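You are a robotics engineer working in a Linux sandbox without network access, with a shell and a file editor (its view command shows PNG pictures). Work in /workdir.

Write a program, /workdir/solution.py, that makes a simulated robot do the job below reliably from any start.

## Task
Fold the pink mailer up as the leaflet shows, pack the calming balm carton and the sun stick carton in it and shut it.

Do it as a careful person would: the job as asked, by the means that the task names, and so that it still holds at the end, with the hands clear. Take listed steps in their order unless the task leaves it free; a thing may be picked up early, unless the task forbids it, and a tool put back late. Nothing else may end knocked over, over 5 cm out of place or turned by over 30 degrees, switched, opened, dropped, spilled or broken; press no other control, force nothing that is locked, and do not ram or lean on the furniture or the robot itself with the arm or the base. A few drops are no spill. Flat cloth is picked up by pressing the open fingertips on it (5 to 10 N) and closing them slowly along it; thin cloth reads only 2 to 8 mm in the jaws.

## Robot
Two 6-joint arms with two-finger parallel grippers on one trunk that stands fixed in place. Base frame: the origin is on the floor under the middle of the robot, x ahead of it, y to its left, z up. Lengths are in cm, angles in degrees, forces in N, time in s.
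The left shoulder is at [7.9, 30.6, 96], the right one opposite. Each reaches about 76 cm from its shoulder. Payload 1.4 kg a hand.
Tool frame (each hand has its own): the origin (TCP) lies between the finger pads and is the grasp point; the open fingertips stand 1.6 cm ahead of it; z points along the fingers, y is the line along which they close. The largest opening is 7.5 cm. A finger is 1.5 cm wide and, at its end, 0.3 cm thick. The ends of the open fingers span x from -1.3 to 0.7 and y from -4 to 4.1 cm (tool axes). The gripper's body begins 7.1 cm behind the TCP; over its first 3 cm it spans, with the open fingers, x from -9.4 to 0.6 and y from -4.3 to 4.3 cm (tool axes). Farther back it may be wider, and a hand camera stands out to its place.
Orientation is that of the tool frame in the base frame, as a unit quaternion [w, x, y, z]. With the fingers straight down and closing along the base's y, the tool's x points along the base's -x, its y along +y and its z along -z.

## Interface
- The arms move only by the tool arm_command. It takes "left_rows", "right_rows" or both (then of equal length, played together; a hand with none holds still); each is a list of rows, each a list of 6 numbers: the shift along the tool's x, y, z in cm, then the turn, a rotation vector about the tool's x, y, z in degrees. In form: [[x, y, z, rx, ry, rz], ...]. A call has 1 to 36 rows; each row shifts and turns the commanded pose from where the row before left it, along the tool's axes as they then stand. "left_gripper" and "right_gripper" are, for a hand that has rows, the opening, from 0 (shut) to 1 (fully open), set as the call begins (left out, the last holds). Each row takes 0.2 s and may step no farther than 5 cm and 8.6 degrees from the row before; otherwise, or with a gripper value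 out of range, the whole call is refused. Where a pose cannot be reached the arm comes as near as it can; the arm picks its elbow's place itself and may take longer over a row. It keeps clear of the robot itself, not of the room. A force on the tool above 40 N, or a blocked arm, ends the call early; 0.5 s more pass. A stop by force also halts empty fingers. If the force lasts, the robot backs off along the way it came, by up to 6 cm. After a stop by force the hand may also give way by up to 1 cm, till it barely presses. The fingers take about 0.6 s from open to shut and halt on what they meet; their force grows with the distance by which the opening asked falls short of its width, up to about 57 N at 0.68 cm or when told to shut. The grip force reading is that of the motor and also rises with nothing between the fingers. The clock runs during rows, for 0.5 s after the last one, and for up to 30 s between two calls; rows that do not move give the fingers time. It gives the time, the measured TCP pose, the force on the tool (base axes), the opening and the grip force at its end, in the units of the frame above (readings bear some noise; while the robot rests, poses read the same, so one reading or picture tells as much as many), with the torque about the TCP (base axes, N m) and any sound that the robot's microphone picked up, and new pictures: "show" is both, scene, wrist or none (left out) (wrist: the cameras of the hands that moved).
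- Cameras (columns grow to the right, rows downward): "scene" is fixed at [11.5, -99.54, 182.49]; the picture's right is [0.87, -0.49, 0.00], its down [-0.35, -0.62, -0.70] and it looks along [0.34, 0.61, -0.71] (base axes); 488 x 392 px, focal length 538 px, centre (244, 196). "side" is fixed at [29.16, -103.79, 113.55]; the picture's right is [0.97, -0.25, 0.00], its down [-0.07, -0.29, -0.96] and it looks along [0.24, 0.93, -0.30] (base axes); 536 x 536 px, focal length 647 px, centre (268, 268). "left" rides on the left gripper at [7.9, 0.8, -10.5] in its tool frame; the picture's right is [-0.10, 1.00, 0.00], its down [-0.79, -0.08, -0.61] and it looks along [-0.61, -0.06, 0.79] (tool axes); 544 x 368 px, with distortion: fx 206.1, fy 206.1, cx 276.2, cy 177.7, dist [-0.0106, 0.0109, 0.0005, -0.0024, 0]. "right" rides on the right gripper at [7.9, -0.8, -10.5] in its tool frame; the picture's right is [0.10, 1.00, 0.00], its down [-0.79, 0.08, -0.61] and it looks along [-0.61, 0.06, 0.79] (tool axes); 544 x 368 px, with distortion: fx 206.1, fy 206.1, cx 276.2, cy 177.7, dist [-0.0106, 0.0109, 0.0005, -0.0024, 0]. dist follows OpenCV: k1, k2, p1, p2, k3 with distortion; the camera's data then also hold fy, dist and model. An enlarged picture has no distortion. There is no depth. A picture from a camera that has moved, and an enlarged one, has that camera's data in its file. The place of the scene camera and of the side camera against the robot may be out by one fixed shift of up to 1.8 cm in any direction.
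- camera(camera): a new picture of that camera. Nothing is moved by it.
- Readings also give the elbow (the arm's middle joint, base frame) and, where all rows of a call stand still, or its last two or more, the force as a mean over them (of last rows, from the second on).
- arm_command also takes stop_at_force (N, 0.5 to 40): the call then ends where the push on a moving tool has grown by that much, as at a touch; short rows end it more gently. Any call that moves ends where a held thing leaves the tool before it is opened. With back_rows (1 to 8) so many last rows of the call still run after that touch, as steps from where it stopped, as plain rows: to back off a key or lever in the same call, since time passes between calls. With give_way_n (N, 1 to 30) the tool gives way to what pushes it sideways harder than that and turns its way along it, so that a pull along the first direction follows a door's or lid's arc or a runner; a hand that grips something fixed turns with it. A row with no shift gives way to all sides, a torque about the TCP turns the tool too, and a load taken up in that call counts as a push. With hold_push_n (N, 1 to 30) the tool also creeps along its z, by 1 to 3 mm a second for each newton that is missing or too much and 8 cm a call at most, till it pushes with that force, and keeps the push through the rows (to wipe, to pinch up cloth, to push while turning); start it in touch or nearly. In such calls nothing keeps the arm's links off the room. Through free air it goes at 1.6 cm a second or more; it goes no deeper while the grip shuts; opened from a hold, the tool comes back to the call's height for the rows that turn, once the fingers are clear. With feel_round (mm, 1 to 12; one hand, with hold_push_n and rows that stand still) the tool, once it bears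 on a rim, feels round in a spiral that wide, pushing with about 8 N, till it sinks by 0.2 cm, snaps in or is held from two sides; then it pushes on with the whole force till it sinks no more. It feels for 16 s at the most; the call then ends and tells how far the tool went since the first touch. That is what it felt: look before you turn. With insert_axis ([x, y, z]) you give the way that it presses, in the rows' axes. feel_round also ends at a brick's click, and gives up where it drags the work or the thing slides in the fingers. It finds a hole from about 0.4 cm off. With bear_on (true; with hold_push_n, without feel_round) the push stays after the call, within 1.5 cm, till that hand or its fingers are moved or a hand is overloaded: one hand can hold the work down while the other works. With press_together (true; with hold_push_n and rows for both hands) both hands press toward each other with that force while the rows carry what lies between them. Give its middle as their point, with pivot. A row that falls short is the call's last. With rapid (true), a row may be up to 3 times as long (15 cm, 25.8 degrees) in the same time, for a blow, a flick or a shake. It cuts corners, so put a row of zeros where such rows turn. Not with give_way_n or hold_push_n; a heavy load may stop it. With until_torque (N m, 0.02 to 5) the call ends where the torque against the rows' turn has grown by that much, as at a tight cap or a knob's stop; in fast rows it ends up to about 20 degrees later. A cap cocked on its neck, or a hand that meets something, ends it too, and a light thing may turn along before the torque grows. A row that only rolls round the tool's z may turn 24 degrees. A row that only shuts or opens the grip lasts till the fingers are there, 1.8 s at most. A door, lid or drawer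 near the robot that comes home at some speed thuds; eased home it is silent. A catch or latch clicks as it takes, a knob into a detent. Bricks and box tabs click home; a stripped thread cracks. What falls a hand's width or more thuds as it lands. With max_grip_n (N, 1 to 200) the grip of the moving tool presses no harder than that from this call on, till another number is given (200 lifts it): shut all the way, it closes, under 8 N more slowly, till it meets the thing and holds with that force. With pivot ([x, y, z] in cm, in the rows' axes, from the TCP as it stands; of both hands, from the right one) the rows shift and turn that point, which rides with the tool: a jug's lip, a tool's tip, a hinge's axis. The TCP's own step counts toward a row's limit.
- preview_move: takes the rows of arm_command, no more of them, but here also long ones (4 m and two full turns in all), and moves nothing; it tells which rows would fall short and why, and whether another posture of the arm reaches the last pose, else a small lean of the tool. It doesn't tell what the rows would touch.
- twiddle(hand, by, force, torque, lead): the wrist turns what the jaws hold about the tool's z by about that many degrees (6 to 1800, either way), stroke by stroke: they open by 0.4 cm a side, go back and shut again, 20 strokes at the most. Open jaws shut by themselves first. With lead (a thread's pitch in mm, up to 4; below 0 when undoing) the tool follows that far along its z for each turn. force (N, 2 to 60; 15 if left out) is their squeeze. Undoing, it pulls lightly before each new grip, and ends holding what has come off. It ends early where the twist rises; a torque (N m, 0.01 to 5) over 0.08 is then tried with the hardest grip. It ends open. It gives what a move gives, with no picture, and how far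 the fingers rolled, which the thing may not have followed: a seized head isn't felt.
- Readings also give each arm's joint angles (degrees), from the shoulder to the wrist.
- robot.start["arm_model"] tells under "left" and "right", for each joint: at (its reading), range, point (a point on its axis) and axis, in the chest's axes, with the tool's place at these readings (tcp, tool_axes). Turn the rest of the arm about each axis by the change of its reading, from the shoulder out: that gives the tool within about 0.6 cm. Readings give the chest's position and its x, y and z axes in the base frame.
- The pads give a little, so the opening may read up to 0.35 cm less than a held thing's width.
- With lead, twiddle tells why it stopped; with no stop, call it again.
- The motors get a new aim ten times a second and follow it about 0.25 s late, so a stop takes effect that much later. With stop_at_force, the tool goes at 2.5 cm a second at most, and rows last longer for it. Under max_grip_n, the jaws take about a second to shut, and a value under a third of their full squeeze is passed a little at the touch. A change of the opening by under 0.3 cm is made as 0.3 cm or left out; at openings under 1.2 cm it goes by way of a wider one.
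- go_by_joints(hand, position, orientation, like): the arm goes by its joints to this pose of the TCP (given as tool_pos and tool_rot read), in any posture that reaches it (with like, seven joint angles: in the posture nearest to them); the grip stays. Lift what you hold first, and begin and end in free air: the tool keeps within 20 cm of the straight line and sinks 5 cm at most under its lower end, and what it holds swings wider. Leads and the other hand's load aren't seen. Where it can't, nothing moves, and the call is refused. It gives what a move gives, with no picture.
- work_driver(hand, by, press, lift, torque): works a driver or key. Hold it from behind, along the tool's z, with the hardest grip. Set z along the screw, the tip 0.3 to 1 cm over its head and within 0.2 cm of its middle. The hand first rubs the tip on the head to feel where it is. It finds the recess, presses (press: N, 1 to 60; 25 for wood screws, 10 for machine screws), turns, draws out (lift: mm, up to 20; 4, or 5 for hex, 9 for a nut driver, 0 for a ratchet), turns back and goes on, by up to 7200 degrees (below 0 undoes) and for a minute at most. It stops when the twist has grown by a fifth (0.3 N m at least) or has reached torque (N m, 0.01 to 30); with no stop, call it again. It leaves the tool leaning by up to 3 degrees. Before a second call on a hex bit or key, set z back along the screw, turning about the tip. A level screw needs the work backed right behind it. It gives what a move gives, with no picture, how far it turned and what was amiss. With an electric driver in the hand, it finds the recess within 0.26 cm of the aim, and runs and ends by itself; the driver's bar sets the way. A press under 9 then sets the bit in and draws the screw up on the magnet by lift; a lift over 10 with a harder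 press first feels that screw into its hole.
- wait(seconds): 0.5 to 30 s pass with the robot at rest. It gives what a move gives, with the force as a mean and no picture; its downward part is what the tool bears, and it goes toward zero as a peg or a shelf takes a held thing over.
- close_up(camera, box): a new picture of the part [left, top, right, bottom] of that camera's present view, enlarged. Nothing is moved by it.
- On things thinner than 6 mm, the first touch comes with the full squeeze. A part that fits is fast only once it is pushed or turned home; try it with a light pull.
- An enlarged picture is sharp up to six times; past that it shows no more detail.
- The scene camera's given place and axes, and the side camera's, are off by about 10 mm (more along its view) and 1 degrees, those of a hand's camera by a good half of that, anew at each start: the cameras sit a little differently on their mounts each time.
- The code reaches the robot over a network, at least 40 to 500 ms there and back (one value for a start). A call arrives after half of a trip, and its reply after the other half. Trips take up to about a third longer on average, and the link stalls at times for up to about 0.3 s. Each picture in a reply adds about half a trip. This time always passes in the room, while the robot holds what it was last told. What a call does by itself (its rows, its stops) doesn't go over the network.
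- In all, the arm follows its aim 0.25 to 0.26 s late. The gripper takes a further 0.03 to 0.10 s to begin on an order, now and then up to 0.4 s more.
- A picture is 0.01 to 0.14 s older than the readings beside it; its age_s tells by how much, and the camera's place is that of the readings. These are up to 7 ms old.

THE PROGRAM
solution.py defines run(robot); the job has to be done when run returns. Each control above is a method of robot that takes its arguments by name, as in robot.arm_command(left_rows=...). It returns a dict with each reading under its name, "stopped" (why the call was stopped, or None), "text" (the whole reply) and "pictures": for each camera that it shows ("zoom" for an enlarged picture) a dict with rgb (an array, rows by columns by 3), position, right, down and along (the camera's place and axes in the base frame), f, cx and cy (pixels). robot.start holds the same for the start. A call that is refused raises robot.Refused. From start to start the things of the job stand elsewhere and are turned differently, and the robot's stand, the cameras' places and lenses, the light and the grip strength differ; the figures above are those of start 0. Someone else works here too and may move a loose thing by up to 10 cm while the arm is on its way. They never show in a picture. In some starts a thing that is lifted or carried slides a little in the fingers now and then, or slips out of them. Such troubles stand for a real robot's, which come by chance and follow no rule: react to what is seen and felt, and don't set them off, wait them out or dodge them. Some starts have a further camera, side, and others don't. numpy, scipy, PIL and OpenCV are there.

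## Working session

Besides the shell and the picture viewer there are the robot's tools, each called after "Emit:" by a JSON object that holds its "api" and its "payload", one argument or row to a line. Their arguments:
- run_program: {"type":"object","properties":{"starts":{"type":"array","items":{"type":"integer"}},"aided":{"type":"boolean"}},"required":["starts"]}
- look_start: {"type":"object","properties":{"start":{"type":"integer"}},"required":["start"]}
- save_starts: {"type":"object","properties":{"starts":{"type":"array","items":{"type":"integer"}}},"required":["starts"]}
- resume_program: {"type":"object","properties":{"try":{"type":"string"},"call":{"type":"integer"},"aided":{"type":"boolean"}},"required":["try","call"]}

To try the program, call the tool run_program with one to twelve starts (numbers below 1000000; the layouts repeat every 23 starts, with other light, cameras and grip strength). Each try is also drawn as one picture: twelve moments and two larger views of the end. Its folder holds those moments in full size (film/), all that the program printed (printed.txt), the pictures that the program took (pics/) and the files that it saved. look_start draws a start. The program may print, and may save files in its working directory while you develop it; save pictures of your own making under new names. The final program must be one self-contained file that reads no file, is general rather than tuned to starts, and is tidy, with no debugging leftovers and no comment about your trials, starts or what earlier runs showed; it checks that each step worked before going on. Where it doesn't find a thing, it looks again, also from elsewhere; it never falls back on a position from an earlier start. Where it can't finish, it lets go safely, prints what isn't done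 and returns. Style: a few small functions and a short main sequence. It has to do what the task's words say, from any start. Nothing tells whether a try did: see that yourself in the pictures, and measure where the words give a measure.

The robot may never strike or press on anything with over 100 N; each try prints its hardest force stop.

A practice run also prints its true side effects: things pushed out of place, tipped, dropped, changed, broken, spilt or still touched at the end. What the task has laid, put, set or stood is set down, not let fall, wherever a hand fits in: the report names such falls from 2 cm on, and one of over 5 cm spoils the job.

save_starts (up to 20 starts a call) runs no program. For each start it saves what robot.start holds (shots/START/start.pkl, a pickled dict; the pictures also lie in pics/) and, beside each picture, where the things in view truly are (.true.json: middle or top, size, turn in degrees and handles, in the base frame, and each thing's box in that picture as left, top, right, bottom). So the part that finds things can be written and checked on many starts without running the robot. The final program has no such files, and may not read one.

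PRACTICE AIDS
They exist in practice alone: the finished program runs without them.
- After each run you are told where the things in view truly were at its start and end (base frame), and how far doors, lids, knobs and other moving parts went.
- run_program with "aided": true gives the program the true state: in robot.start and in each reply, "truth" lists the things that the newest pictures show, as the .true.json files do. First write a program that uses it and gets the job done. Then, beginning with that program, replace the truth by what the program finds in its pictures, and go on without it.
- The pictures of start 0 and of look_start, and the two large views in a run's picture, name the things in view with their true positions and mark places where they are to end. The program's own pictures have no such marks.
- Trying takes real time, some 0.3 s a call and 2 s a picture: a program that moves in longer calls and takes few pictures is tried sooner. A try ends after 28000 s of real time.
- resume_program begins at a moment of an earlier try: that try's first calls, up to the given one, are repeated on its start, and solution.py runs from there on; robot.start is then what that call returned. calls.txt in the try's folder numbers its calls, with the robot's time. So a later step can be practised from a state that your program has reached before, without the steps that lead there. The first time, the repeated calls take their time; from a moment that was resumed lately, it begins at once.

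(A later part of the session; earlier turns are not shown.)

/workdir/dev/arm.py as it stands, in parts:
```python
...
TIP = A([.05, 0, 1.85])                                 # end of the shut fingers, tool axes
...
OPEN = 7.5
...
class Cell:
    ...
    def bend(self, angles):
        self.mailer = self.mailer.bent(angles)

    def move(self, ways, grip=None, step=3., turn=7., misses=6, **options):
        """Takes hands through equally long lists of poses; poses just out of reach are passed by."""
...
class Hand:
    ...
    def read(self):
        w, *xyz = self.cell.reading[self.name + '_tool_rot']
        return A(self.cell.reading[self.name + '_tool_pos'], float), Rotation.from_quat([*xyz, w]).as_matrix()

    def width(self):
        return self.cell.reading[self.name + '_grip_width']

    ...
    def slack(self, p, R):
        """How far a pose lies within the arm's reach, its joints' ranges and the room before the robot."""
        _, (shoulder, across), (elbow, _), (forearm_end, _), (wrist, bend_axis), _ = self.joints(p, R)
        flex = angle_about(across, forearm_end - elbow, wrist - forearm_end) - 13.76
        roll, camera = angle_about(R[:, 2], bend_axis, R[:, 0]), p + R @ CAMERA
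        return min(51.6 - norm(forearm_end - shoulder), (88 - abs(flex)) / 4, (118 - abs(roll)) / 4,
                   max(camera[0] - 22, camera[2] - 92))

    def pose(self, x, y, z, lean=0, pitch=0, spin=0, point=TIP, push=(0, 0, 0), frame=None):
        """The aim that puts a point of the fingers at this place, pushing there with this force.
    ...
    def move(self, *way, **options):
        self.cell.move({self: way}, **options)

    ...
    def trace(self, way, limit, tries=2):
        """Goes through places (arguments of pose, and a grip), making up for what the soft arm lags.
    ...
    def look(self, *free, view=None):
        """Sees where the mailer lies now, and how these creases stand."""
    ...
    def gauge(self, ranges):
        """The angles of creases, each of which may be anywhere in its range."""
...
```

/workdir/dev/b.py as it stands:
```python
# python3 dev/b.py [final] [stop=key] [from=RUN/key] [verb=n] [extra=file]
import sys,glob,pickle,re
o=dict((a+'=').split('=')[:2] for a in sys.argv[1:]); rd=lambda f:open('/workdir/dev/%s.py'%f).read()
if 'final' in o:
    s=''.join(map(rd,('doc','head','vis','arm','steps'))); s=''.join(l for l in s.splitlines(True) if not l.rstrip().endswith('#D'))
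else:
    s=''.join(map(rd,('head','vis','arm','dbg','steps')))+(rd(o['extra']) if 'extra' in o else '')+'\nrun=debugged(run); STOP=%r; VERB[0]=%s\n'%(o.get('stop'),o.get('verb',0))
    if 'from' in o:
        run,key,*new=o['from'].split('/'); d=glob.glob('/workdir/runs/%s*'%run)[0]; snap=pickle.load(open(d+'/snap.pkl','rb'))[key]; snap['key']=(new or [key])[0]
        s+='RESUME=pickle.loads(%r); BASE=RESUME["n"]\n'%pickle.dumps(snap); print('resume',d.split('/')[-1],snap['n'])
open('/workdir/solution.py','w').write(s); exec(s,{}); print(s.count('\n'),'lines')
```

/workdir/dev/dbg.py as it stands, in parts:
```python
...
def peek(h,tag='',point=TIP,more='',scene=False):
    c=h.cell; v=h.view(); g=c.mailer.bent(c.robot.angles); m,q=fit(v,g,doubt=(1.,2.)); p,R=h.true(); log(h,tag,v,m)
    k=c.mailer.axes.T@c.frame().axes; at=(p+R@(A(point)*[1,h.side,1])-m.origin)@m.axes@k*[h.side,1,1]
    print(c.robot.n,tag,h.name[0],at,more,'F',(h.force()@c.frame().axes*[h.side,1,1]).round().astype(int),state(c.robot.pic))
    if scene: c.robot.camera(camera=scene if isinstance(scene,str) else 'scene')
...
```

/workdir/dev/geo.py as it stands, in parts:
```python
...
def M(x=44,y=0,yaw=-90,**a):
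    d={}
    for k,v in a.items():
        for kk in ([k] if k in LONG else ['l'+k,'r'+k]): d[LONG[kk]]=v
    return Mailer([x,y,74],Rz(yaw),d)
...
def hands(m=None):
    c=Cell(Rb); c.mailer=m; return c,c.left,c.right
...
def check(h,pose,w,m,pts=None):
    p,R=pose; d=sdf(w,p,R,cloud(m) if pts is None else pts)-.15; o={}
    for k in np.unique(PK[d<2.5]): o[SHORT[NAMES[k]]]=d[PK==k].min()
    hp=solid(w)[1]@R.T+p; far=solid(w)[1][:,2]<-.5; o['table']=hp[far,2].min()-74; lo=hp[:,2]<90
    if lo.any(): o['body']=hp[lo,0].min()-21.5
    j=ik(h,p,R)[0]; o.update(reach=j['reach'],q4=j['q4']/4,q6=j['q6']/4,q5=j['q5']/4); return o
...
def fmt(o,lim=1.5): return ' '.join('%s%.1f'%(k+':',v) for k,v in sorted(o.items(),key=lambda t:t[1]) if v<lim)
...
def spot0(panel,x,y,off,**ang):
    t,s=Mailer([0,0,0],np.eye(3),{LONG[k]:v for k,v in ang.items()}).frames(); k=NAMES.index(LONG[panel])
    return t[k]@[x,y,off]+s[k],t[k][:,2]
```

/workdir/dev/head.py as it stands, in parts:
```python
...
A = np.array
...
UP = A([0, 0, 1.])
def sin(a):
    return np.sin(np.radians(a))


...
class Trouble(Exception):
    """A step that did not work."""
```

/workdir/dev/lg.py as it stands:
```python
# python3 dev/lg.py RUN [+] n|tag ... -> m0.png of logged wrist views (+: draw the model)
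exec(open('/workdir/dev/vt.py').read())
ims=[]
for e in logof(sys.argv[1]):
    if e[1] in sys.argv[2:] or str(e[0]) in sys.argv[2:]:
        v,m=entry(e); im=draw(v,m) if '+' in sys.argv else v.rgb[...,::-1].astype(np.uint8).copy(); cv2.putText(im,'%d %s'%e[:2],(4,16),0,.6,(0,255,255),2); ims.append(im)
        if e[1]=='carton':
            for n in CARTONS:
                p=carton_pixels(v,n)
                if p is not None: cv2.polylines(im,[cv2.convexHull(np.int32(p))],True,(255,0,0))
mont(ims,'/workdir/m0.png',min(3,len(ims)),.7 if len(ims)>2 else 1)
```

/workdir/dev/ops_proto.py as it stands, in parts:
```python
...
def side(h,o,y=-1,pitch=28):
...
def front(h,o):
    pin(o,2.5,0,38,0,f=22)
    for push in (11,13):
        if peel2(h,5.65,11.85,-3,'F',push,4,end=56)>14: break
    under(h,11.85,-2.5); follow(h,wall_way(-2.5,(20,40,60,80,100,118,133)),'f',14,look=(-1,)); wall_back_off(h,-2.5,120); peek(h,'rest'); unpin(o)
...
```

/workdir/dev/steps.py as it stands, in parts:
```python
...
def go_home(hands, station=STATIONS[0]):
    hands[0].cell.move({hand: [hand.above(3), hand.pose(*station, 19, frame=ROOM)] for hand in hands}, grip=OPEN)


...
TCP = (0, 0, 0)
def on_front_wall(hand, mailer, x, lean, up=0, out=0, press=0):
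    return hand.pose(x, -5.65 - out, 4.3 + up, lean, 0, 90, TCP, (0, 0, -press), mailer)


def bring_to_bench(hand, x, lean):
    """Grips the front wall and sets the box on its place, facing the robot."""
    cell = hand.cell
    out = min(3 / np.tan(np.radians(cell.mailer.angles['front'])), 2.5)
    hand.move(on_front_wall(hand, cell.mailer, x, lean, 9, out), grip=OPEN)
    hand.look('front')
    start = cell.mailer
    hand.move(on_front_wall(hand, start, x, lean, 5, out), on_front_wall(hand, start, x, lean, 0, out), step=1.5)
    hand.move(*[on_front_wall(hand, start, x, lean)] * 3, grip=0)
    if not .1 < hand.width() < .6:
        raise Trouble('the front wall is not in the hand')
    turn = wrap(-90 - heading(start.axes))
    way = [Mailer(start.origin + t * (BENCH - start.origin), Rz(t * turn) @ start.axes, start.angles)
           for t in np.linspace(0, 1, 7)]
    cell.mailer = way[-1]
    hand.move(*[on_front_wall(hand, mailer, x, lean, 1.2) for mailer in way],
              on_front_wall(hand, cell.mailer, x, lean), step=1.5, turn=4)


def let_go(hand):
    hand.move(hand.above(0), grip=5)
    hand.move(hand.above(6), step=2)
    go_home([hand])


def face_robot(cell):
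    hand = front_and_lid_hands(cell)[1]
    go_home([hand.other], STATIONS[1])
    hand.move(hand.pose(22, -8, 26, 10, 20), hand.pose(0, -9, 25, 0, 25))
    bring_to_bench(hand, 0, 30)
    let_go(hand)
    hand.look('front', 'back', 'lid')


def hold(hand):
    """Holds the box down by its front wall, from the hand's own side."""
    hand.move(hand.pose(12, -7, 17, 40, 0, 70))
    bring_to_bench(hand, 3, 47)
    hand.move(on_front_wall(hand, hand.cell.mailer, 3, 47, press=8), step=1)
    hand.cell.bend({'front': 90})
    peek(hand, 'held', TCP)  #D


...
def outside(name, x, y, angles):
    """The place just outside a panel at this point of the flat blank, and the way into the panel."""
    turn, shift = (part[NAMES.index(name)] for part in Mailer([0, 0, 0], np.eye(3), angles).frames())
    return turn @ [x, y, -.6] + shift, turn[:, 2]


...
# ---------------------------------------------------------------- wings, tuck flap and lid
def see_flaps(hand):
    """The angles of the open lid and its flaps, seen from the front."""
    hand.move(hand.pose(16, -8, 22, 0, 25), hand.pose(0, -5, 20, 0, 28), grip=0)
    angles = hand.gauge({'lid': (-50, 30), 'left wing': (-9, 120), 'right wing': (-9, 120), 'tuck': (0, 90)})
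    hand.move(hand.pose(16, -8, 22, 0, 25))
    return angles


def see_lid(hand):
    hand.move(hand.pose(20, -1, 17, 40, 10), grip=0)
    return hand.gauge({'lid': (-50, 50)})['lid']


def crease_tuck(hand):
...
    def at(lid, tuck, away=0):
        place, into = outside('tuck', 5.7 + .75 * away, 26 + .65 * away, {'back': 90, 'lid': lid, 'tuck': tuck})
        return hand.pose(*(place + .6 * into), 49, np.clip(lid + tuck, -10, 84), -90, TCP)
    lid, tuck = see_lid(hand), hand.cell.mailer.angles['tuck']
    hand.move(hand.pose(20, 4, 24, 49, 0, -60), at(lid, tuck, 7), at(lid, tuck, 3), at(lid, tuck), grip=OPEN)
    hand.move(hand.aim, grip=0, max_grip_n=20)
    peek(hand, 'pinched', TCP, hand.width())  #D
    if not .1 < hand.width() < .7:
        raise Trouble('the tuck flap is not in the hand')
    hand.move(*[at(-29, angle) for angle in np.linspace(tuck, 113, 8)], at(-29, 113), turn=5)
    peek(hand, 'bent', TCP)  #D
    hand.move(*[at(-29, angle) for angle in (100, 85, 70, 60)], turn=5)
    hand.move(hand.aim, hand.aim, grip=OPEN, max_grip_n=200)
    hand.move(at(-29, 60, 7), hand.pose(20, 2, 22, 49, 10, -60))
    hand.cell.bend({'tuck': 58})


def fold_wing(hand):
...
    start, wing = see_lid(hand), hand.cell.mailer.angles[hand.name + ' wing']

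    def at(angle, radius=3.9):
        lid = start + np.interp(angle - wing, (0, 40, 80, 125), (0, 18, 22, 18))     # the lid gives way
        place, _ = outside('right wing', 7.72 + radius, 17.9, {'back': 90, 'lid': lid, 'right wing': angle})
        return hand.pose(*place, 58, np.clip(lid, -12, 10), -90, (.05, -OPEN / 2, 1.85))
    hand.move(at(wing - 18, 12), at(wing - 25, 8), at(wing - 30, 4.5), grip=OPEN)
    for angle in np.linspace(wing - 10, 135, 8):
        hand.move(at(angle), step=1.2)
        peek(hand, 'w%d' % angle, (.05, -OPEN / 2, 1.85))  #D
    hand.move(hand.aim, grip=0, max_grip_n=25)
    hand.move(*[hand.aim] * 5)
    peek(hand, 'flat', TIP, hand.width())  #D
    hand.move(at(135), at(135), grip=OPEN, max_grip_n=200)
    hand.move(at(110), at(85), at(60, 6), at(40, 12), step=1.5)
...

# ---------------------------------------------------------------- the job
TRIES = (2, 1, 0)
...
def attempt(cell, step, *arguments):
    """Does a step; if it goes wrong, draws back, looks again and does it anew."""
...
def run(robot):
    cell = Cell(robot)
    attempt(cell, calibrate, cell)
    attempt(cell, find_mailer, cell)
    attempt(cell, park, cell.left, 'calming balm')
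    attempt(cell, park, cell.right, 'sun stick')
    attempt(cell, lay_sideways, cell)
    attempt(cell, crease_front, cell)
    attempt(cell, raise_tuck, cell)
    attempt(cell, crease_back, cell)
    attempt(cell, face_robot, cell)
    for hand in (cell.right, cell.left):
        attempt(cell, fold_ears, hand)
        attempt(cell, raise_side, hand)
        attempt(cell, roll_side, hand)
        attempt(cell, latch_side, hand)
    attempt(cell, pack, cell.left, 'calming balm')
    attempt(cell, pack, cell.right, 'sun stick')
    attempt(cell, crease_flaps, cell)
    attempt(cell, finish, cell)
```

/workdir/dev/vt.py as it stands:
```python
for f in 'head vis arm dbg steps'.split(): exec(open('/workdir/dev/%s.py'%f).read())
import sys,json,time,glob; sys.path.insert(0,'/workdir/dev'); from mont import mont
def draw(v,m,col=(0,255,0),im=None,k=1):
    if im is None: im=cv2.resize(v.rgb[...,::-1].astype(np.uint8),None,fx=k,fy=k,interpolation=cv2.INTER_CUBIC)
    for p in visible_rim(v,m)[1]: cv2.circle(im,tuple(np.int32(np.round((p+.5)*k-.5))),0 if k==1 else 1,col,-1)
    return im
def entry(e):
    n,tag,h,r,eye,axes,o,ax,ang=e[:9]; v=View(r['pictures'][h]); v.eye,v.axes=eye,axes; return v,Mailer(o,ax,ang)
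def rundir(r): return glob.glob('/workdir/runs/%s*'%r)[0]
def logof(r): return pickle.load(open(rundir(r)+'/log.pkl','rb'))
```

Emit:
{"api": "resume_program", "payload": {
  "try": "059_start20",
  "call": 369,
  "aided": true
}}

```text
start 20: the program ran to its end; ended at 711 s after 46 calls; force stops 0; side effects: care box front is still touched; picture: runs/060_start20/film.png
truly, at the start (base frame, cm): pink mailer middle [55.3, 11.8, 74.1], turned 146.0 degrees; calming balm carton middle [54.3, 35.5, 74.9], turned -167.0 degrees; pink mailer inside top [55.1, 11.4, 74.3], turned 146.0 degrees; sun stick carton middle [67.6, -30.8, 74.9], turned -123.0 degrees; pink mailer right inner wall middle [39.5, 22.2, 74.1], turned to 0.0 degrees (shut 90.0, open 0.0); pink mailer right wall top middle [42.4, 20.3, 74.1], turned to 0.0 degrees (shut 90.0, open 0.0); pink mailer tuck flap middle [41.1, -9.7, 74.1], turned to -0.0 degrees (shut 90.0, open 0.0)
truly, at the end (base frame, cm): pink mailer middle [41.2, 0.4, 74.1], turned -87.0 degrees; calming balm carton middle [42.0, 2.7, 75.2], turned 93.0 degrees; pink mailer inside top [41.6, 0.4, 74.3], turned -87.0 degrees; sun stick carton middle [42.2, -3.3, 75.2], turned -87.0 degrees; pink mailer front wall middle [35.6, 0.1, 77.3], turned to 90.5 degrees (shut 90.0, open 0.0); pink mailer left inner wall middle [40.7, 8.5, 77.3], turned to 87.5 degrees (shut 90.0, open 0.0); pink mailer left wall top middle [40.7, 8.9, 80.4], turned to 91.9 degrees (shut 90.0, open 0.0); pink mailer left outer wall middle [40.7, 9.2, 77.3], turned to 89.6 degrees (shut 90.0, open 0.0); pink mailer right lid wing middle [49.9, -9.2, 85.4], turned to -1.4 degrees (shut 90.0, open 0.0); pink mailer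 back wall middle [46.8, 0.7, 77.3], turned to 90.0 degrees (shut 90.0, open 0.0); pink mailer right wall top middle [41.6, -8.1, 80.5], turned to 88.1 degrees (shut 90.0, open 0.0); pink mailer right outer wall middle [41.6, -8.5, 77.3], turned to 89.6 degrees (shut 90.0, open 0.0); pink mailer lid middle [49.3, 0.8, 85.4], turned to -26.6 degrees (shut 90.0, open 0.0); pink mailer left lid wing middle [48.8, 10.8, 85.4], turned to -1.3 degrees (shut 90.0, open 0.0); pink mailer tuck flap middle [50.4, 0.8, 92.7], turned to 55.3 degrees (shut 90.0, open 0.0); leaflet middle [96.7, -9.0, 87.3], turned -99.0 degrees
truly, parts that move: pink mailer right inner wall turns from 90 (shut) to 0 (open) degrees: 0 at the start, 0 to 91.2 on the way, 91.2 at the end; pink mailer right wall top turns from 90 (shut) to 0 (open) degrees: 0 at the start, 0 to 88.2 on the way, 88.1 at the end; pink mailer tuck flap turns from 90 (shut) to 0 (open) degrees: -0 at the start, -0 to 108.9 on the way, 55.3 at the end; pink mailer left inner wall turns from 90 (shut) to 0 (open) degrees: 43 at the start, 43 to 106.6 on the way, 87.5 at the end; pink mailer left outer wall turns from 90 (shut) to 0 (open) degrees: 88.7 at the start, 88.7 to 90.4 on the way, 89.6 at the end; pink mailer left wall top turns from 90 (shut) to 0 (open) degrees: 98 at the start, 73.6 to 98 on the way, 91.9 at the end; pink mailer left front ear turns from 90 (shut) to 0 (open) degrees: 89.5 at the start, 89.5 to 90.3 on the way, 89.5 at the end; pink mailer front wall turns from 90 (shut) to 0 (open) degrees: 91.2 at the start, 90.2 to 91.2 on the way, 90.5 at the end
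== crease_flaps.1 369 t616
   gauge L -31(-31) lG 3(-1) rG 3(0) T 40(19)
376 bring_to_bench l q0.63 d1.6,5 T~40 
381 held l [ 3.4 -5.5  4.7]  F [ 2 -4 12] # M40.9,0.5 y-87 t0 B=89
   gauge L -34(-31)
386 pinched r [ 6.4 11.3 17.8] 0.24 F [0 0 0] # T=34
388 bent r [ 6.1  8.  16.7]  F [0 0 3] # L=-26 T=109 rG=-3
397 see_flaps r q0.91 d1.2,2  # T=55 rG=-2
   gauge L -24(-26) lG 6(-1) rG 2(-2) T 52(55)
407 held l [ 3.1 -5.6  5. ]  F [ 1  0 11] 
   gauge L -25(-27)
  !! 410 fold_wing  ['right(row 12: joint 4 at its end (1 is at the shoulder); short by 1.5 cm and 7.0 degrees)']
  !! 411 fold_wing  ['right(row 1: joint 4 at its end (1 is at the shoulder); short by 0.6 cm and 3.0 degrees)']
  !! 412 fold_wing  ['right(row 1: joint 4 at its end (1 is at the shoulder); short by 0.5 cm and 2.0 degrees)']
  !! 413 fold_wing  ['right(row 1: joint 4 at its end (1 is at the shoulder); short by 1.2 cm and 5.0 degrees)']
  !! 414 fold_wing  ['right(row 1: joint 4 at its end (1 is at the shoulder); short by 0.8 cm and 4.0 degrees)']
  !! 415 fold_wing  ['right(row 1: joint 4 at its end (1 is at the shoulder); short by 0.7 cm and 4.0 degrees)']
TROUBLE a pose is out of reach
('attempt', 1160) ('crease_flaps', 1196) ('crease_flaps', 1144) ('fold_wing', 1122) ('move', 478) ('move', 382) Trouble('a pose is out of reach')
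```

```bash
cd /workdir && cat > dev/g12.py <<'E'
exec(open('/workdir/dev/geo.py').read())
box=dict(F=90,B=90,FE=90,BE=90,O=90,W=90,I=90); Z=(0,0,0)
for X,Y,yaw in ((41,0,-90),(42,0,-87),(42,0,-93)):
  c,L,R=hands(M(X,Y,yaw)); print(X,yaw)
  for lean in (58,48):
   for pitch in (-12,-5,0):
    o=[]
    for G_,r in ((-18,12),(-25,8),(-30,4.5),(0,3.9)):
        p,_=spot0('rG',7.72+r,17.9,-.6,B=90,L=-31,rG=G_); P=R.pose(*p,lean,pitch,-90,point=(.05,-3.75,1.85)); o.append(R.slack(*P))
    m=M(X,Y,yaw,**box,L=-31,T=57); p,_=spot0('rG',7.72+4.5,17.9,-.6,B=90,L=-31,rG=-30); P=R.pose(*p,lean,pitch,-90,point=(.05,-3.75,1.85))
    print(lean,pitch,A(o),fmt(check(R,P,7.5,m),2))
E
python3 dev/g12.py; python3 dev/lg.py 060 + 372 373 376 383 384 397 409
```

```text
41 -90
58 -12 [-2.6 -1.1  1.2  3. ] reach:1.2 rG:1.3
58 -5 [-1.3  0.9  2.7  4.5] rG:1.0
58 0 [0.4 2.1 3.9 5.6] rG:0.9
48 -12 [-2.3 -1.2  0.6  2.3] reach:0.6 rG:1.1 q4:1.8
48 -5 [-0.9  1.   2.4  4.2] rG:0.7
48 0 [1.1 2.4 3.8 5.5] rG:0.6
42 -87
58 -12 [-5.1 -3.6 -1.7 -0.8] reach:-1.7 q4:-0.7 rG:1.3
58 -5 [-3.7 -2.1 -0.2  1.5] reach:-0.2 q4:0.8 rG:1.0
58 0 [-2.7 -1.   0.9  2.6] reach:0.9 rG:0.9
48 -12 [-4.9 -3.7 -2.2 -1.4] reach:-2.2 q4:-1.0 rG:1.1
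48 -5 [-3.2 -1.9 -0.3  1.4] reach:-0.3 q4:0.6 rG:0.7
48 0 [-1.8 -0.5  1.   2.7] rG:0.6 reach:1.0
42 -93
58 -12 [-2.   0.5  2.2  4. ] rG:1.3
58 -5 [0.5 2.  3.7 5.5] rG:1.0
58 0 [1.6 3.2 4.9 5.7] rG:0.9
48 -12 [-1.8 -0.1  1.4  3.1] rG:1.1 reach:1.4
48 -5 [0.8 1.9 3.3 5. ] rG:0.7
48 0 [2.2 3.3 4.6 5.4] rG:0.6
```

View /workdir/m0.png

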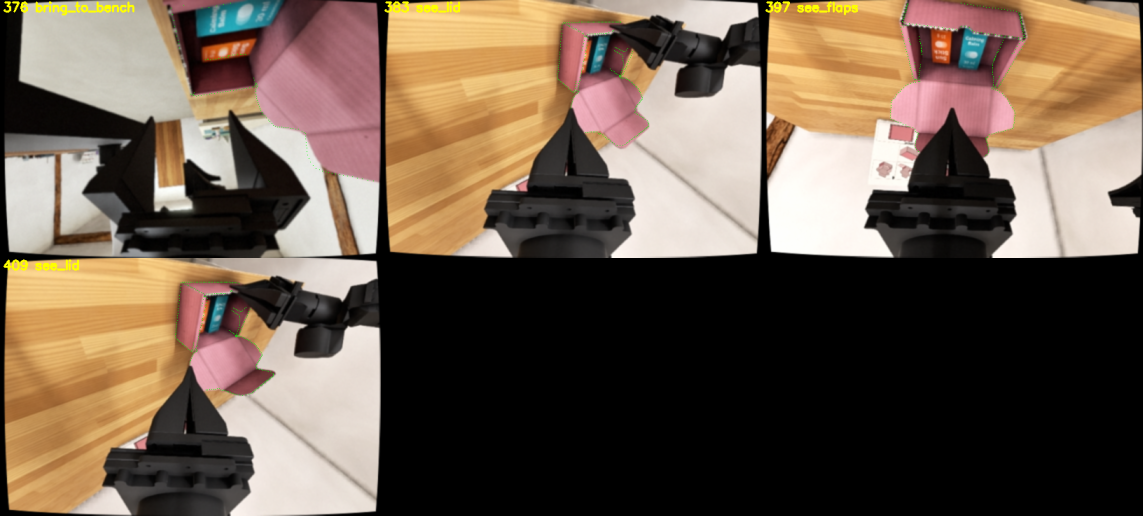

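```bash
cd /workdir && python3 - <<'E'
s=open('dev/steps.py').read()
a=s.index("def see_flaps(hand):"); b=s.index("# ---------------------------------------------------------------- the job")
s=s[:a]+'''def see_lid(hand):
    """The angles of the lid and the tuck flap, seen from the side."""
    hand.move(hand.pose(20, -1, 17, 40, 10), grip=0)
    angles = hand.gauge({'lid': (-50, 50), 'tuck': (0, 100)})
    return angles['lid'], angles['tuck']


def see_wings(hand):
    """The angles of the wings, seen from the front."""
    hand.move(hand.pose(16, -8, 22, 0, 25), hand.pose(0, -5, 20, 0, 28), grip=0)
    angles = hand.gauge({'lid': (-50, 30), 'left wing': (-9, 120), 'right wing': (-9, 120)})
    go_home([hand])
    return angles


def crease_tuck(hand):
    """Pinches the tuck flap by its corner and bends it over, leaving it spring enough to hold the lid."""
    def at(lid, tuck, away=0):
        place, into = outside('tuck', 5.7 + .75 * away, 26 + .65 * away, {'back': 90, 'lid': lid, 'tuck': tuck})
        return hand.pose(*(place + .6 * into), 49, np.clip(lid + tuck, 0, 84), -90, TCP)
    hold(hand.other)
    lid, tuck = see_lid(hand)
    hand.move(hand.pose(20, 4, 24, 49, 0, -60), *[at(lid, tuck, away) for away in (7, 3, 0)], grip=OPEN)
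    hand.move(hand.aim, grip=0, max_grip_n=20)
    if not .1 < hand.width() < .7:
        raise Trouble('the tuck flap is not in the hand')
    hand.move(*[at(-29, angle) for angle in (*np.linspace(tuck, 113, 8), 113, 100, 85, 70, 60)], turn=5)
    hand.move(hand.aim, hand.aim, grip=OPEN, max_grip_n=200)
    hand.move(at(-29, 60, 7), hand.pose(20, 2, 22, 49, 10, -60))
    if see_lid(hand)[1] < 40:
        raise Trouble('the tuck flap does not stay bent')


def fold_wing(hand):
    """Swings a wing in with one open finger and pinches it flat on the lid, for it springs back by half."""
    start, wing = see_lid(hand)[0], hand.cell.mailer.angles[hand.name + ' wing']

    def at(angle, radius=3.9, up=0):
        lid = start + np.interp(angle - wing, (0, 40, 80, 125), (0, 18, 22, 18))     # the lid gives way
        place, _ = outside('right wing', 7.72 + radius, 17.9, {'back': 90, 'lid': lid, 'right wing': angle})
        return hand.pose(*place + up * UP, 58, 0, -90, (.05, -OPEN / 2, 1.85))
    hand.move(hand.pose(20, 4, 17, 55, 5, -60), at(wing - 10, 9, 2), at(wing - 22, 7), at(wing - 28, 4.5), grip=OPEN)
    for angle in np.linspace(wing - 10, 135, 8):
        hand.move(at(angle), step=1.2)
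        peek(hand, 'w%d' % angle, (.05, -OPEN / 2, 1.85))  #D
    flat = hand.pose(4.4, 5.4, 12.3, 58, 0, -90)
    hand.move(flat, grip=3.5)
    hand.move(*[flat] * 8, grip=0, max_grip_n=25)
    peek(hand, 'flat', TIP, hand.width())  #D
    hand.move(flat, flat, grip=OPEN, max_grip_n=200)
    hand.move(at(110), at(85), at(60, 6), at(40, 12, 2), hand.pose(20, 0, 17, 50, 10, -45), step=1.5)
    hand.cell.bend({hand.name + ' wing': 92, 'lid': -15})


def fold_wings(cell):
    for _ in range(5):
        angles = see_wings(cell.right)
        hand = min(cell.hands[::-1], key=lambda hand: angles[hand.name + ' wing'] // 10)
        if angles[hand.name + ' wing'] > 84:
            return
        hold(hand.other)
        fold_wing(hand)
        go_home([hand])
        let_go(hand.other)
    raise Trouble('the wings do not stay in')


'''+s[b:]
s=s.replace("""    if see_lid(hand)[1] < 40:
        raise Trouble('the tuck flap does not stay bent')
""","""    if see_lid(hand)[1] < 40:
        raise Trouble('the tuck flap does not stay bent')
    go_home([hand])
    let_go(hand.other)
""")
s=s.replace("""    attempt(cell, crease_flaps, cell)
""","""    attempt(cell, crease_tuck, cell.right)
    attempt(cell, fold_wings, cell)
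""")
s=s.replace("""    out = min(3 / np.tan(np.radians(cell.mailer.angles['front'])), 2.5)
    hand.move(on_front_wall(hand, cell.mailer, x, lean, 9, out), grip=OPEN)
    hand.look('front')
    start = cell.mailer
    hand.move(on_front_wall(hand, start, x, lean, 5, out), on_front_wall(hand, start, x, lean, 0, out), step=1.5)
""","""    start = cell.mailer
    out = min(3 / np.tan(np.radians(start.angles['front'])), 2.5)
    hand.move(*[on_front_wall(hand, start, x, lean, up, out) for up in (8, 5, 0)], step=1.5, grip=OPEN)
""")
s=s.replace("""    hand.move(hand.pose(22, -8, 26, 10, 20), hand.pose(0, -9, 25, 0, 25))
""","""    hand.move(hand.pose(22, -8, 26, 10, 20), hand.pose(0, -9, 25, 0, 25),
              on_front_wall(hand, cell.mailer, 0, 30, 9, 1))
    hand.look('front')
""")
s=s.replace("""    hand.move(hand.pose(12, -7, 17, 40, 0, 70))
""","""    hand.move(hand.pose(14, -6, 14, 36, 5, 75), grip=OPEN)
    hand.look('front', 'lid')
""")
open('dev/steps.py','w').write(s)
E
cat > dev/x2.py <<'E'
_cf=crease_tuck
def crease_tuck(hand):
    hand.cell.bend({'back':90,'left outer':90,'right outer':90}); _cf(hand)
E
python3 dev/b.py from=059/finish.1/crease_tuck.1 verb=0 extra=x2
```

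```text
resume 059_start20 369
1202 lines
```

Emit:
{"api": "resume_program", "payload": {
  "try": "059_start20",
  "call": 369,
  "aided": true
}}

```text
start 20: the program ran to its end; ended at 1000 s after 210 calls; force stops 0; side effects: none; picture: runs/061_start20/film.png
truly, at the start (base frame, cm): pink mailer middle [55.3, 11.8, 74.1], turned 146.0 degrees; calming balm carton middle [54.3, 35.5, 74.9], turned -167.0 degrees; pink mailer inside top [55.1, 11.4, 74.3], turned 146.0 degrees; sun stick carton middle [67.6, -30.8, 74.9], turned -123.0 degrees; pink mailer right inner wall middle [39.5, 22.2, 74.1], turned to 0.0 degrees (shut 90.0, open 0.0); pink mailer right wall top middle [42.4, 20.3, 74.1], turned to 0.0 degrees (shut 90.0, open 0.0); pink mailer tuck flap middle [41.1, -9.7, 74.1], turned to -0.0 degrees (shut 90.0, open 0.0)
truly, at the end (base frame, cm): pink mailer middle [41.3, -0.6, 74.1], turned -88.0 degrees; calming balm carton middle [42.0, 2.0, 75.2], turned 93.0 degrees; pink mailer inside top [41.7, -0.6, 74.3], turned -88.0 degrees; sun stick carton middle [42.5, -4.2, 75.2], turned -88.0 degrees; pink mailer right lid wing middle [46.5, -10.2, 86.0], turned to 26.5 degrees (shut 90.0, open 0.0); pink mailer left lid wing middle [45.9, 9.3, 86.0], turned to 29.0 degrees (shut 90.0, open 0.0); pink mailer right wall top middle [41.5, -9.1, 80.5], turned to 87.8 degrees (shut 90.0, open 0.0); pink mailer left wall top middle [41.1, 7.9, 80.4], turned to 91.7 degrees (shut 90.0, open 0.0); pink mailer right outer wall middle [41.5, -9.4, 77.3], turned to 89.6 degrees (shut 90.0, open 0.0); pink mailer left outer wall middle [41.1, 8.3, 77.3], turned to 89.6 degrees (shut 90.0, open 0.0); pink mailer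 left inner wall middle [41.1, 7.5, 77.3], turned to 87.7 degrees (shut 90.0, open 0.0); pink mailer tuck flap middle [45.2, -0.5, 93.1], turned to 55.2 degrees (shut 90.0, open 0.0); pink mailer front wall middle [35.7, -0.7, 77.3], turned to 90.2 degrees (shut 90.0, open 0.0); pink mailer lid middle [47.2, -0.4, 85.9], turned to -1.6 degrees (shut 90.0, open 0.0); pink mailer back wall middle [47.0, -0.4, 77.3], turned to 89.4 degrees (shut 90.0, open 0.0)
truly, parts that move: pink mailer right inner wall turns from 90 (shut) to 0 (open) degrees: 0 at the start, 0 to 91.5 on the way, 91.5 at the end; pink mailer right wall top turns from 90 (shut) to 0 (open) degrees: 0 at the start, 0 to 88.2 on the way, 87.8 at the end; pink mailer tuck flap turns from 90 (shut) to 0 (open) degrees: -0 at the start, -0 to 59.7 on the way, 55.2 at the end; pink mailer right lid wing turns from 90 (shut) to 0 (open) degrees: 0 at the start, 0 to 88.2 on the way, 26.5 at the end; pink mailer right outer wall turns from 90 (shut) to 0 (open) degrees: 89.6 at the start, 89.6 to 90.4 on the way, 89.6 at the end; pink mailer left wall top turns from 90 (shut) to 0 (open) degrees: 91.9 at the start, 91.7 to 91.9 on the way, 91.7 at the end; pink mailer left outer wall turns from 90 (shut) to 0 (open) degrees: 89.6 at the start, 89.6 to 89.6 on the way, 89.6 at the end; pink mailer left lid wing turns from 90 (shut) to 0 (open) degrees: -1.3 at the start, -1.3 to 69.6 on the way, 29 at the end
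ld l [ 3.1 -5.7  4.8]  F [ 2 -2  9] # M40.7,0.0 y-88 t0 
   gauge L -0(0) T 54(54)
442 w-2 r [12.   6.8 11.3]  F [0 2 0] 
444 w16 r [11.9  5.2 11.4]  F [0 2 0] # L=3 rG=7
446 w36 r [11.9  3.7 11.1]  F [ 1  3 -1] # L=13 rG=15
448 w56 r [11.5  2.4 10.5]  F [2 3 1] # L=19 rG=29
450 w75 r [10.5  1.4 10.2]  F [4 2 0] # rG=52
452 w95 r [9.  0.5 9.7]  F [3 1 0] # L=6 rG=84
454 w115 r [7.5 0.5 9.7]  F [ 2 -1 -1] # L=-2 rG=47
456 w135 r [ 6.1  1.1 10.6]  F [ 0 -1  0] 
459 flat r [ 6.1  5.7 11.5] 0.3 F [3 0 0] # M41.0,0.2 y-86 t0 rG=6
467 see_wings r q0.88 d1.4,1  # rG=27
   gauge L 0(-1) lG 4(-1) rG 29(27)
475 held r [ 3.4 -5.7  4.1]  F [ 3 -1 13] # M41.3,-0.4 y-89 t0 
   gauge L -2(-3) T 57(55)
480 w-6 l [11.8  6.7 12.8]  F [0 3 0] # lG=2
482 w14 l [11.9  5.5 13. ]  F [ 0  5 -1] # lG=15
484 w34 l [11.8  3.6 12.9]  F [0 3 0] # lG=38
486 w54 l [11.2  1.7 11.9]  F [2 2 0] # lG=25
488 w74 l [ 9.9  0.2 11.5]  F [ 1  1 -1] 
490 w94 l [ 8.4 -0.3 11.6]  F [ 1  2 -1] 
492 w114 l [ 7.  -0.2 11.7]  F [ 0  0 -1] 
494 w135 l [ 5.5  0.6 11.6]  F [ 0 -1  0] 
497 flat l [ 4.8  5.9 12.7] 0.24 F [ 2  1 -1] # M41.2,-0.3 y-88 t0 T=53 lG=4
505 see_wings r q0.83 d1.0,2  # lG=16
   gauge L -2(-1) lG 25(16) rG 29(27)
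508 hold l q0.59 d1.1,0  
513 held l [ 3.3 -5.6  5.2]  F [ 2 -1 13] 
   gauge L -2(-1) T 57(54)
518 w18 r [12.4  5.5 11.5]  F [0 1 0] 
520 w35 r [12.   4.2 11.6]  F [ 0  2 -1] 
522 w51 r [11.4  2.8 11.2]  F [0 1 0] # L=4 rG=44
524 w68 r [10.7  1.4 10.5]  F [ 1  1 -1] # L=6 rG=61
526 w85 r [ 9.6  0.7 10.1]  F [ 2  3 -2] # rG=75
528 w101 r [ 8.5  0.5 10. ]  F [ 1  1 -1] # rG=88
530 w118 r [7.3 0.5 9.9]  F [1 1 0] # L=-2 rG=47
532 w135 r [ 6.2  1.1 10.5]  F [ 0 -1  0] 
535 flat r [ 6.   5.8 12. ] 0.32 F [ 3  0 -1] # M41.2,-0.1 y-86 t0 rG=7
543 see_wings r q0.87 d1.4,1 lG~27 # rG=26
   gauge L -1(-2) lG 27(16) rG 30(26)
546 hold r q0.81 d0.9,3 lG~27 
551 held r [ 3.  -5.7  4.2]  F [ 3 -1 12] # M41.2,-0.5 y-88 t0 
553 see_lid l q0.62 d1.1,1 lG~27 
   gauge L -4(-3) T 57(54)
556 w16 l [11.7  5.4 12.4]  F [ 1  3 -1] 
558 w33 l [11.4  4.4 12.5]  F [0 2 0] # lG=32
560 w50 l [11.   3.1 12.3]  F [2 3 0] # lG=50
562 w67 l [10.1  1.2 11.2]  F [2 0 1] # lG=70
564 w84 l [ 8.7  0.2 10.9]  F [1 1 0] # lG=35
566 w101 l [ 7.5 -0.2 10.8]  F [0 0 0] 
568 w118 l [ 6.4 -0.  11. ]  F [-1 -3  1] 
570 w135 l [ 5.1  0.6 11.6]  F [ 0 -1  0] 
573 flat l [ 5.4  6.  12. ] 0.32 F [3 2 0] # B=89 lG=7
TROUBLE the wings do not stay in
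('attempt', 1162) ('fold_wings', 1149) Trouble('the wings do not stay in')
```

```bash
cd /workdir && head -32 runs/061_start20/printed.txt
```

```text
== crease_tuck.1 369 t616
371 hold l q0.69 d1.3,3  
376 held l [ 3.4 -5.6  4.8]  F [ 0 -2 11] # M40.9,-0.3 y-87 t0 F=90 B=90
   gauge L -32(-31) T 21(19)
385 see_lid r q0.87 d0.1,1  # L=-29 T=55
   gauge L -30(-29) T 55(55)
== fold_wings.1 389 t668
391 see_wings r q0.88 d1.3,3  
   gauge L -27(-29) lG 1(-1) rG -1(0)
394 hold l q0.57 d1.6,1  
399 held l [ 3.2 -5.7  4.8]  F [ 1  0 11] 
   gauge L -28(-29) T 52(55)
404 w-10 r [11.6  9.9 10.3]  F [ 1  3 -1] 
406 w10 r [11.8  8.2 11. ]  F [-1  0  0] # L=-22 rG=6
408 w31 r [11.8  6.2 11.3]  F [ 1  4 -1] # M40.9,-0.2 y-87 t1 B=91 L=-12 rG=12
410 w51 r [11.6  5.1 11.5]  F [2 3 1] # L=-1
412 w72 r [10.8  4.3 11.9]  F [ 1  5 -2] # L=9
414 w93 r [ 9.3  3.9 12. ]  F [3 2 0] # L=18 rG=10
416 w114 r [ 7.7  4.  12. ]  F [ 1  0 -1] # M40.9,-0.2 y-87 t0 rG=13
418 w135 r [ 6.3  4.5 12.5]  F [2 1 1] 
421 flat r [ 4.8  6.2 11.3] 0.0 F [ 1  0 -1] # L=9 rG=7
429 see_wings r q0.80 d1.1,2  # M40.6,-0.4 y-89 t0 L=0 rG=4
   gauge L 2(0) lG 1(-1) rG 7(4)
437 held l [ 3.1 -5.7  4.8]  F [ 2 -2  9] # M40.7,0.0 y-88 t0 
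   gauge L -0(0) T 54(54)
442 w-2 r [12.   6.8 11.3]  F [0 2 0] 
444 w16 r [11.9  5.2 11.4]  F [0 2 0] # L=3 rG=7
446 w36 r [11.9  3.7 11.1]  F [ 1  3 -1] # L=13 rG=15
448 w56 r [11.5  2.4 10.5]  F [2 3 1] # L=19 rG=29
450 w75 r [10.5  1.4 10.2]  F [4 2 0] # rG=52
452 w95 r [9.  0.5 9.7]  F [3 1 0] # L=6 rG=84
454 w115 r [7.5 0.5 9.7]  F [ 2 -1 -1] # L=-2 rG=47
```

```bash
cd /workdir && python3 - <<'E'
s=open('dev/steps.py').read()
a=s.index("def fold_wing(hand):"); b=s.index("def fold_wings(cell):")
s=s[:a]+'''def fold_wing(hand):
    """Swings a wing in with one open finger and pinches it flat on the lid, for it springs back by half."""
    def place(x, y, z, push=(0, 0, 0), grip=OPEN):
        return A([x, y, z]), (58, 0, -90), (.05, -grip / 2, 1.85), push, grip

    def pose(*at):
        at, facing, point, *_ = place(*at)
        return hand.pose(*at, *facing, point)
    rear = 7.5 - 6 * sin(see_lid(hand)[0])
    hand.move(hand.pose(20, 4, 17, 55, 5, -60), pose(17, 8, 14), pose(15, rear, 12), pose(12, rear, 12), grip=OPEN)
    hand.trace([place(11.8, 5.5, 12, (0, -1, 0)), place(11.4, 3.6, 12, (-.5, -2, 0)),
                place(10.4, 2.3, 12.2, (-1.5, -2, 0)), place(9.2, 1.9, 12.5, (-2.5, -1, 0)),
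                place(7.8, 2, 12.8, (-2.5, 0, 0)), place(6.4, 2.4, 12.8, (-2.5, 1, 0)),
                place(5.3, 3, 12.8, (-2, 2, 0), 5), place(4.6, 4, 12.8, (-1, 1, 0), 3)], 16)
    hand.move(*[hand.aim] * 8, grip=0, max_grip_n=25)
    peek(hand, 'flat', TIP, hand.width())  #D
    hand.move(hand.aim, hand.aim, grip=OPEN, max_grip_n=200)
    hand.move(pose(9, 1.9, 12.8), pose(14, 2, 13), pose(18, 2, 15), hand.pose(20, 0, 17, 50, 10, -45), step=1.5)
    hand.cell.bend({hand.name + ' wing': 92, 'lid': 0})


'''+s[b:]
s=s.replace("""    for _ in range(5):
        angles = see_wings""","""    for _ in range(3):
        angles = see_wings""")
open('dev/steps.py','w').write(s)
E
python3 dev/b.py from=061/fold_wings.1 verb=2
```

```text
resume 061_start20 389
1199 lines
```

Emit:
{"api": "resume_program", "payload": {
  "try": "061_start20",
  "call": 389,
  "aided": true
}}

```text
start 20: the program ran to its end; ended at 868 s after 119 calls; force stops 0; side effects: none; picture: runs/062_start20/film.png
truly, at the start (base frame, cm): pink mailer middle [55.3, 11.8, 74.1], turned 146.0 degrees; calming balm carton middle [54.3, 35.5, 74.9], turned -167.0 degrees; pink mailer inside top [55.1, 11.4, 74.3], turned 146.0 degrees; sun stick carton middle [67.6, -30.8, 74.9], turned -123.0 degrees; pink mailer right inner wall middle [39.5, 22.2, 74.1], turned to 0.0 degrees (shut 90.0, open 0.0); pink mailer right wall top middle [42.4, 20.3, 74.1], turned to 0.0 degrees (shut 90.0, open 0.0); pink mailer tuck flap middle [41.1, -9.7, 74.1], turned to -0.0 degrees (shut 90.0, open 0.0)
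truly, at the end (base frame, cm): pink mailer middle [40.8, 0.2, 74.1], turned -87.0 degrees; calming balm carton middle [41.6, 2.7, 75.2], turned 94.0 degrees; pink mailer inside top [41.2, 0.2, 74.3], turned -87.0 degrees; sun stick carton middle [42.1, -3.4, 75.2], turned -88.0 degrees; pink mailer left lid wing middle [44.2, 7.8, 86.1], turned to 96.9 degrees (shut 90.0, open 0.0); pink mailer left wall top middle [40.4, 8.7, 80.4], turned to 91.8 degrees (shut 90.0, open 0.0); pink mailer right wall top middle [41.2, -8.3, 80.5], turned to 88.0 degrees (shut 90.0, open 0.0); pink mailer right lid wing middle [44.9, -7.1, 86.1], turned to 97.0 degrees (shut 90.0, open 0.0); pink mailer left outer wall middle [40.4, 9.0, 77.3], turned to 89.6 degrees (shut 90.0, open 0.0); pink mailer left inner wall middle [40.5, 8.3, 77.3], turned to 87.5 degrees (shut 90.0, open 0.0); pink mailer right outer wall middle [41.2, -8.7, 77.3], turned to 89.6 degrees (shut 90.0, open 0.0); pink mailer tuck flap middle [45.0, 0.4, 93.2], turned to 52.4 degrees (shut 90.0, open 0.0); pink mailer lid middle [46.8, 0.4, 85.9], turned to -2.5 degrees (shut 90.0, open 0.0); pink mailer front wall middle [35.2, -0.1, 77.3], turned to 90.2 degrees (shut 90.0, open 0.0); pink mailer back wall middle [46.5, 0.4, 77.3], turned to 89.3 degrees (shut 90.0, open 0.0)
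truly, parts that move: pink mailer right inner wall turns from 90 (shut) to 0 (open) degrees: 0 at the start, 0 to 91.3 on the way, 91.3 at the end; pink mailer right wall top turns from 90 (shut) to 0 (open) degrees: 0 at the start, 0 to 88.2 on the way, 88 at the end; pink mailer tuck flap turns from 90 (shut) to 0 (open) degrees: -0 at the start, -0 to 59.7 on the way, 52.4 at the end; pink mailer right lid wing turns from 90 (shut) to 0 (open) degrees: 0 at the start, 0 to 172 on the way, 97 at the end; pink mailer right outer wall turns from 90 (shut) to 0 (open) degrees: 89.6 at the start, 89.6 to 89.6 on the way, 89.6 at the end; pink mailer left wall top turns from 90 (shut) to 0 (open) degrees: 91.9 at the start, 91.8 to 91.9 on the way, 91.8 at the end; pink mailer left outer wall turns from 90 (shut) to 0 (open) degrees: 89.6 at the start, 89.6 to 89.6 on the way, 89.6 at the end; pink mailer left lid wing turns from 90 (shut) to 0 (open) degrees: -1.3 at the start, -1.3 to 172 on the way, 96.9 at the end
6.4  2.4 12.8] lead [-1.3 -2.6 -0.7] F [7 6 3] # T=51 rG=17
420 t6 r [ 6.1  4.  12.6] want [ 5.3  3.  12.8] lead [-1.6 -3.  -1. ] F [6 5 3] # rG=20
422 t7 r [ 5.1  4.3 12.3] want [ 4.6  4.  12.8] lead [-1.6 -2.8 -1. ] F [5 4 4] 
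424 flat r [ 4.2  4.5 11.8] 0.0 F [4 2 1] 
432 see_wings r q0.75 d1.3,2  # M40.0,-1.0 y-90 t0 L=1 T=48 rG=12
   gauge L 1(1) lG 3(-1) rG 21(12)
435 hold r q0.68 d0.8,2  
440 held r [ 3.3 -5.7  4.3]  F [ 2 -1  7] # M41.2,-0.4 y-89 t0 L=-2 T=53
442 see_lid l q0.67 d0.4,1  
   gauge L -2(-2) T 54(53)
445 t0 l [12.1  5.5 12.4] want [11.8  5.5 12. ] lead [ 0.  -0.1  0. ] F [ 0 -1  0] # lG=12
447 t1 l [11.6  3.8 12.5] want [11.4  3.6 12. ] lead [ 0.  -0.3 -0.1] F [2 3 0] # M41.1,-0.4 y-88 t0 lG=36
450 t2 l [10.4  1.8 12.6] want [10.4  2.3 12.2] lead [ 0.1  0.3 -0.1] F [ 1 -1  0] # lG=63
452 t3 l [ 9.2  1.8 13. ] want [ 9.2  1.9 12.5] lead [ 0.1  0.2 -0.1] F [4 3 0] # lG=77
454 t4 l [ 7.9  2.  13.2] want [ 7.8  2.  12.8] lead [ 0.   0.1 -0.2] F [2 1 0] # lG=94
456 t5 l [ 6.3  2.4 13.5] want [ 6.4  2.4 12.8] lead [ 0.1  0.  -0.4] F [ 1  2 -1] # L=-6 lG=115
458 t6 l [ 5.4  3.2 13.2] want [ 5.3  3.  12.8] lead [ 0.1 -0.1 -0.5] F [1 0 0] # B=90 L=-10 lG=126
460 t7 l [ 4.9  4.  13. ] want [ 4.6  4.  12.8] lead [-0.1 -0.3 -0.4] F [2 1 0] # L=-7 lG=141
462 flat l [ 4.9  5.7 13. ] 0.65 F [3 1 0] # L=-1 lG=172
470 see_wings r q0.86 d1.2,2  # L=-3 lG=97
   gauge L -4(-3) lG 94(97) rG 14(12)
473 hold l q0.74 d1.6,1  
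478 held l [ 3.2 -5.6  4.8]  F [ 2 -2 12] # M40.7,0.1 y-88 t0 
480 see_lid r q0.79 d1.2,2  
   gauge L -3(-2) T 53(52)
484 t0 r [12.2  5.6 11.5] want [11.8  5.5 12. ] lead [-0.1  0.5  0.6] F [ 1  0 -1] 
486 t1 r [11.8  4.  11.6] want [11.4  3.6 12. ] lead [-0.2  0.4  0.7] F [ 2  4 -1] # L=8 rG=17
488 t2 r [11.  3. 12.] want [10.4  2.3 12.2] lead [-0.4  0.3  0.6] F [ 2  2 -2] # B=91 L=12 rG=26
491 t3 r [ 9.7  2.9 12.3] want [ 9.2  1.9 12.5] lead [-0.9 -0.6  0.4] F [4 4 0] # rG=43
493 t4 r [ 8.4  3.  12.6] want [ 7.8  2.  12.8] lead [-1.  -0.7  0.3] F [ 6  3 -1] # M40.8,0.2 y-87 t0 L=-0 rG=98
496 t5 r [ 5.9  2.4 12.6] want [ 6.4  2.4 12.8] lead [-0.   0.1 -0. ] F [ 1 -5  1] # L=-7 rG=121
498 t6 r [ 5.7  3.9 12.5] want [ 5.3  3.  12.8] lead [-0.1 -0.1 -0.2] F [1 1 1] # B=89 L=-11 rG=129
500 t7 r [ 5.2  4.4 12.1] want [ 4.6  4.  12.8] lead [-0.3 -0.1 -0.1] F [ 2 -1  1] # rG=140
502 flat r [ 5.   5.7 12. ] 0.62 F [2 1 1] # L=-1 rG=172
TROUBLE the wings do not stay in
('attempt', 1162) ('fold_wings', 1149) Trouble('the wings do not stay in')
```

```bash
cd /workdir && head -18 runs/062_start20/printed.txt; python3 dev/lg.py 062 $(grep -E '^4(0|1)[0-9] t' runs/062_start20/printed.txt | cut -d' ' -f1 | head -6) 447 486 491
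```

```text
== fold_wings.1 389 t668
391 see_wings r q0.89 d1.2,3  
   gauge L -27(-29) lG 2(-1) rG -1(0)
394 hold l q0.61 d1.6,1  
399 held l [ 3.3 -5.6  4.9]  F [ 2 -1 11] 
401 see_lid r q0.87 d1.3,1  
   gauge L -28(-29) T 52(55)
404 t0 r [12.4  5.9 11.3] want [11.8  5.5 12. ] lead [-0.2 -0.   0.3] F [ 0 -2  1] # B=91 L=-10 rG=12
407 t1 r [11.8  4.1 11.6] want [11.4  3.6 12. ] lead [-0.5 -0.   0.8] F [ 2  2 -1] # M40.9,-0.4 y-87 t1 L=6 rG=16
409 t2 r [10.7  2.9 11.9] want [10.4  2.3 12.2] lead [-0.6 -0.1  0.8] F [ 3  3 -1] # L=14 rG=26
411 t3 r [ 9.5  2.8 12.4] want [ 9.2  1.9 12.5] lead [-0.7 -0.4  0.6] F [ 4  5 -2] # L=19 rG=28
414 t4 r [ 8.4  3.2 12.7] want [ 7.8  2.  12.8] lead [-1.2 -1.5  0.1] F [6 5 1] # M40.9,-0.2 y-87 t0 T=53 rG=23
417 t5 r [ 6.9  3.6 13. ] want [ 6.4  2.4 12.8] lead [-1.3 -2.6 -0.7] F [7 6 3] # T=51 rG=17
420 t6 r [ 6.1  4.  12.6] want [ 5.3  3.  12.8] lead [-1.6 -3.  -1. ] F [6 5 3] # rG=20
422 t7 r [ 5.1  4.3 12.3] want [ 4.6  4.  12.8] lead [-1.6 -2.8 -1. ] F [5 4 4] 
424 flat r [ 4.2  4.5 11.8] 0.0 F [4 2 1] 
432 see_wings r q0.75 d1.3,2  # M40.0,-1.0 y-90 t0 L=1 T=48 rG=12
   gauge L 1(1) lG 3(-1) rG 21(12)
```

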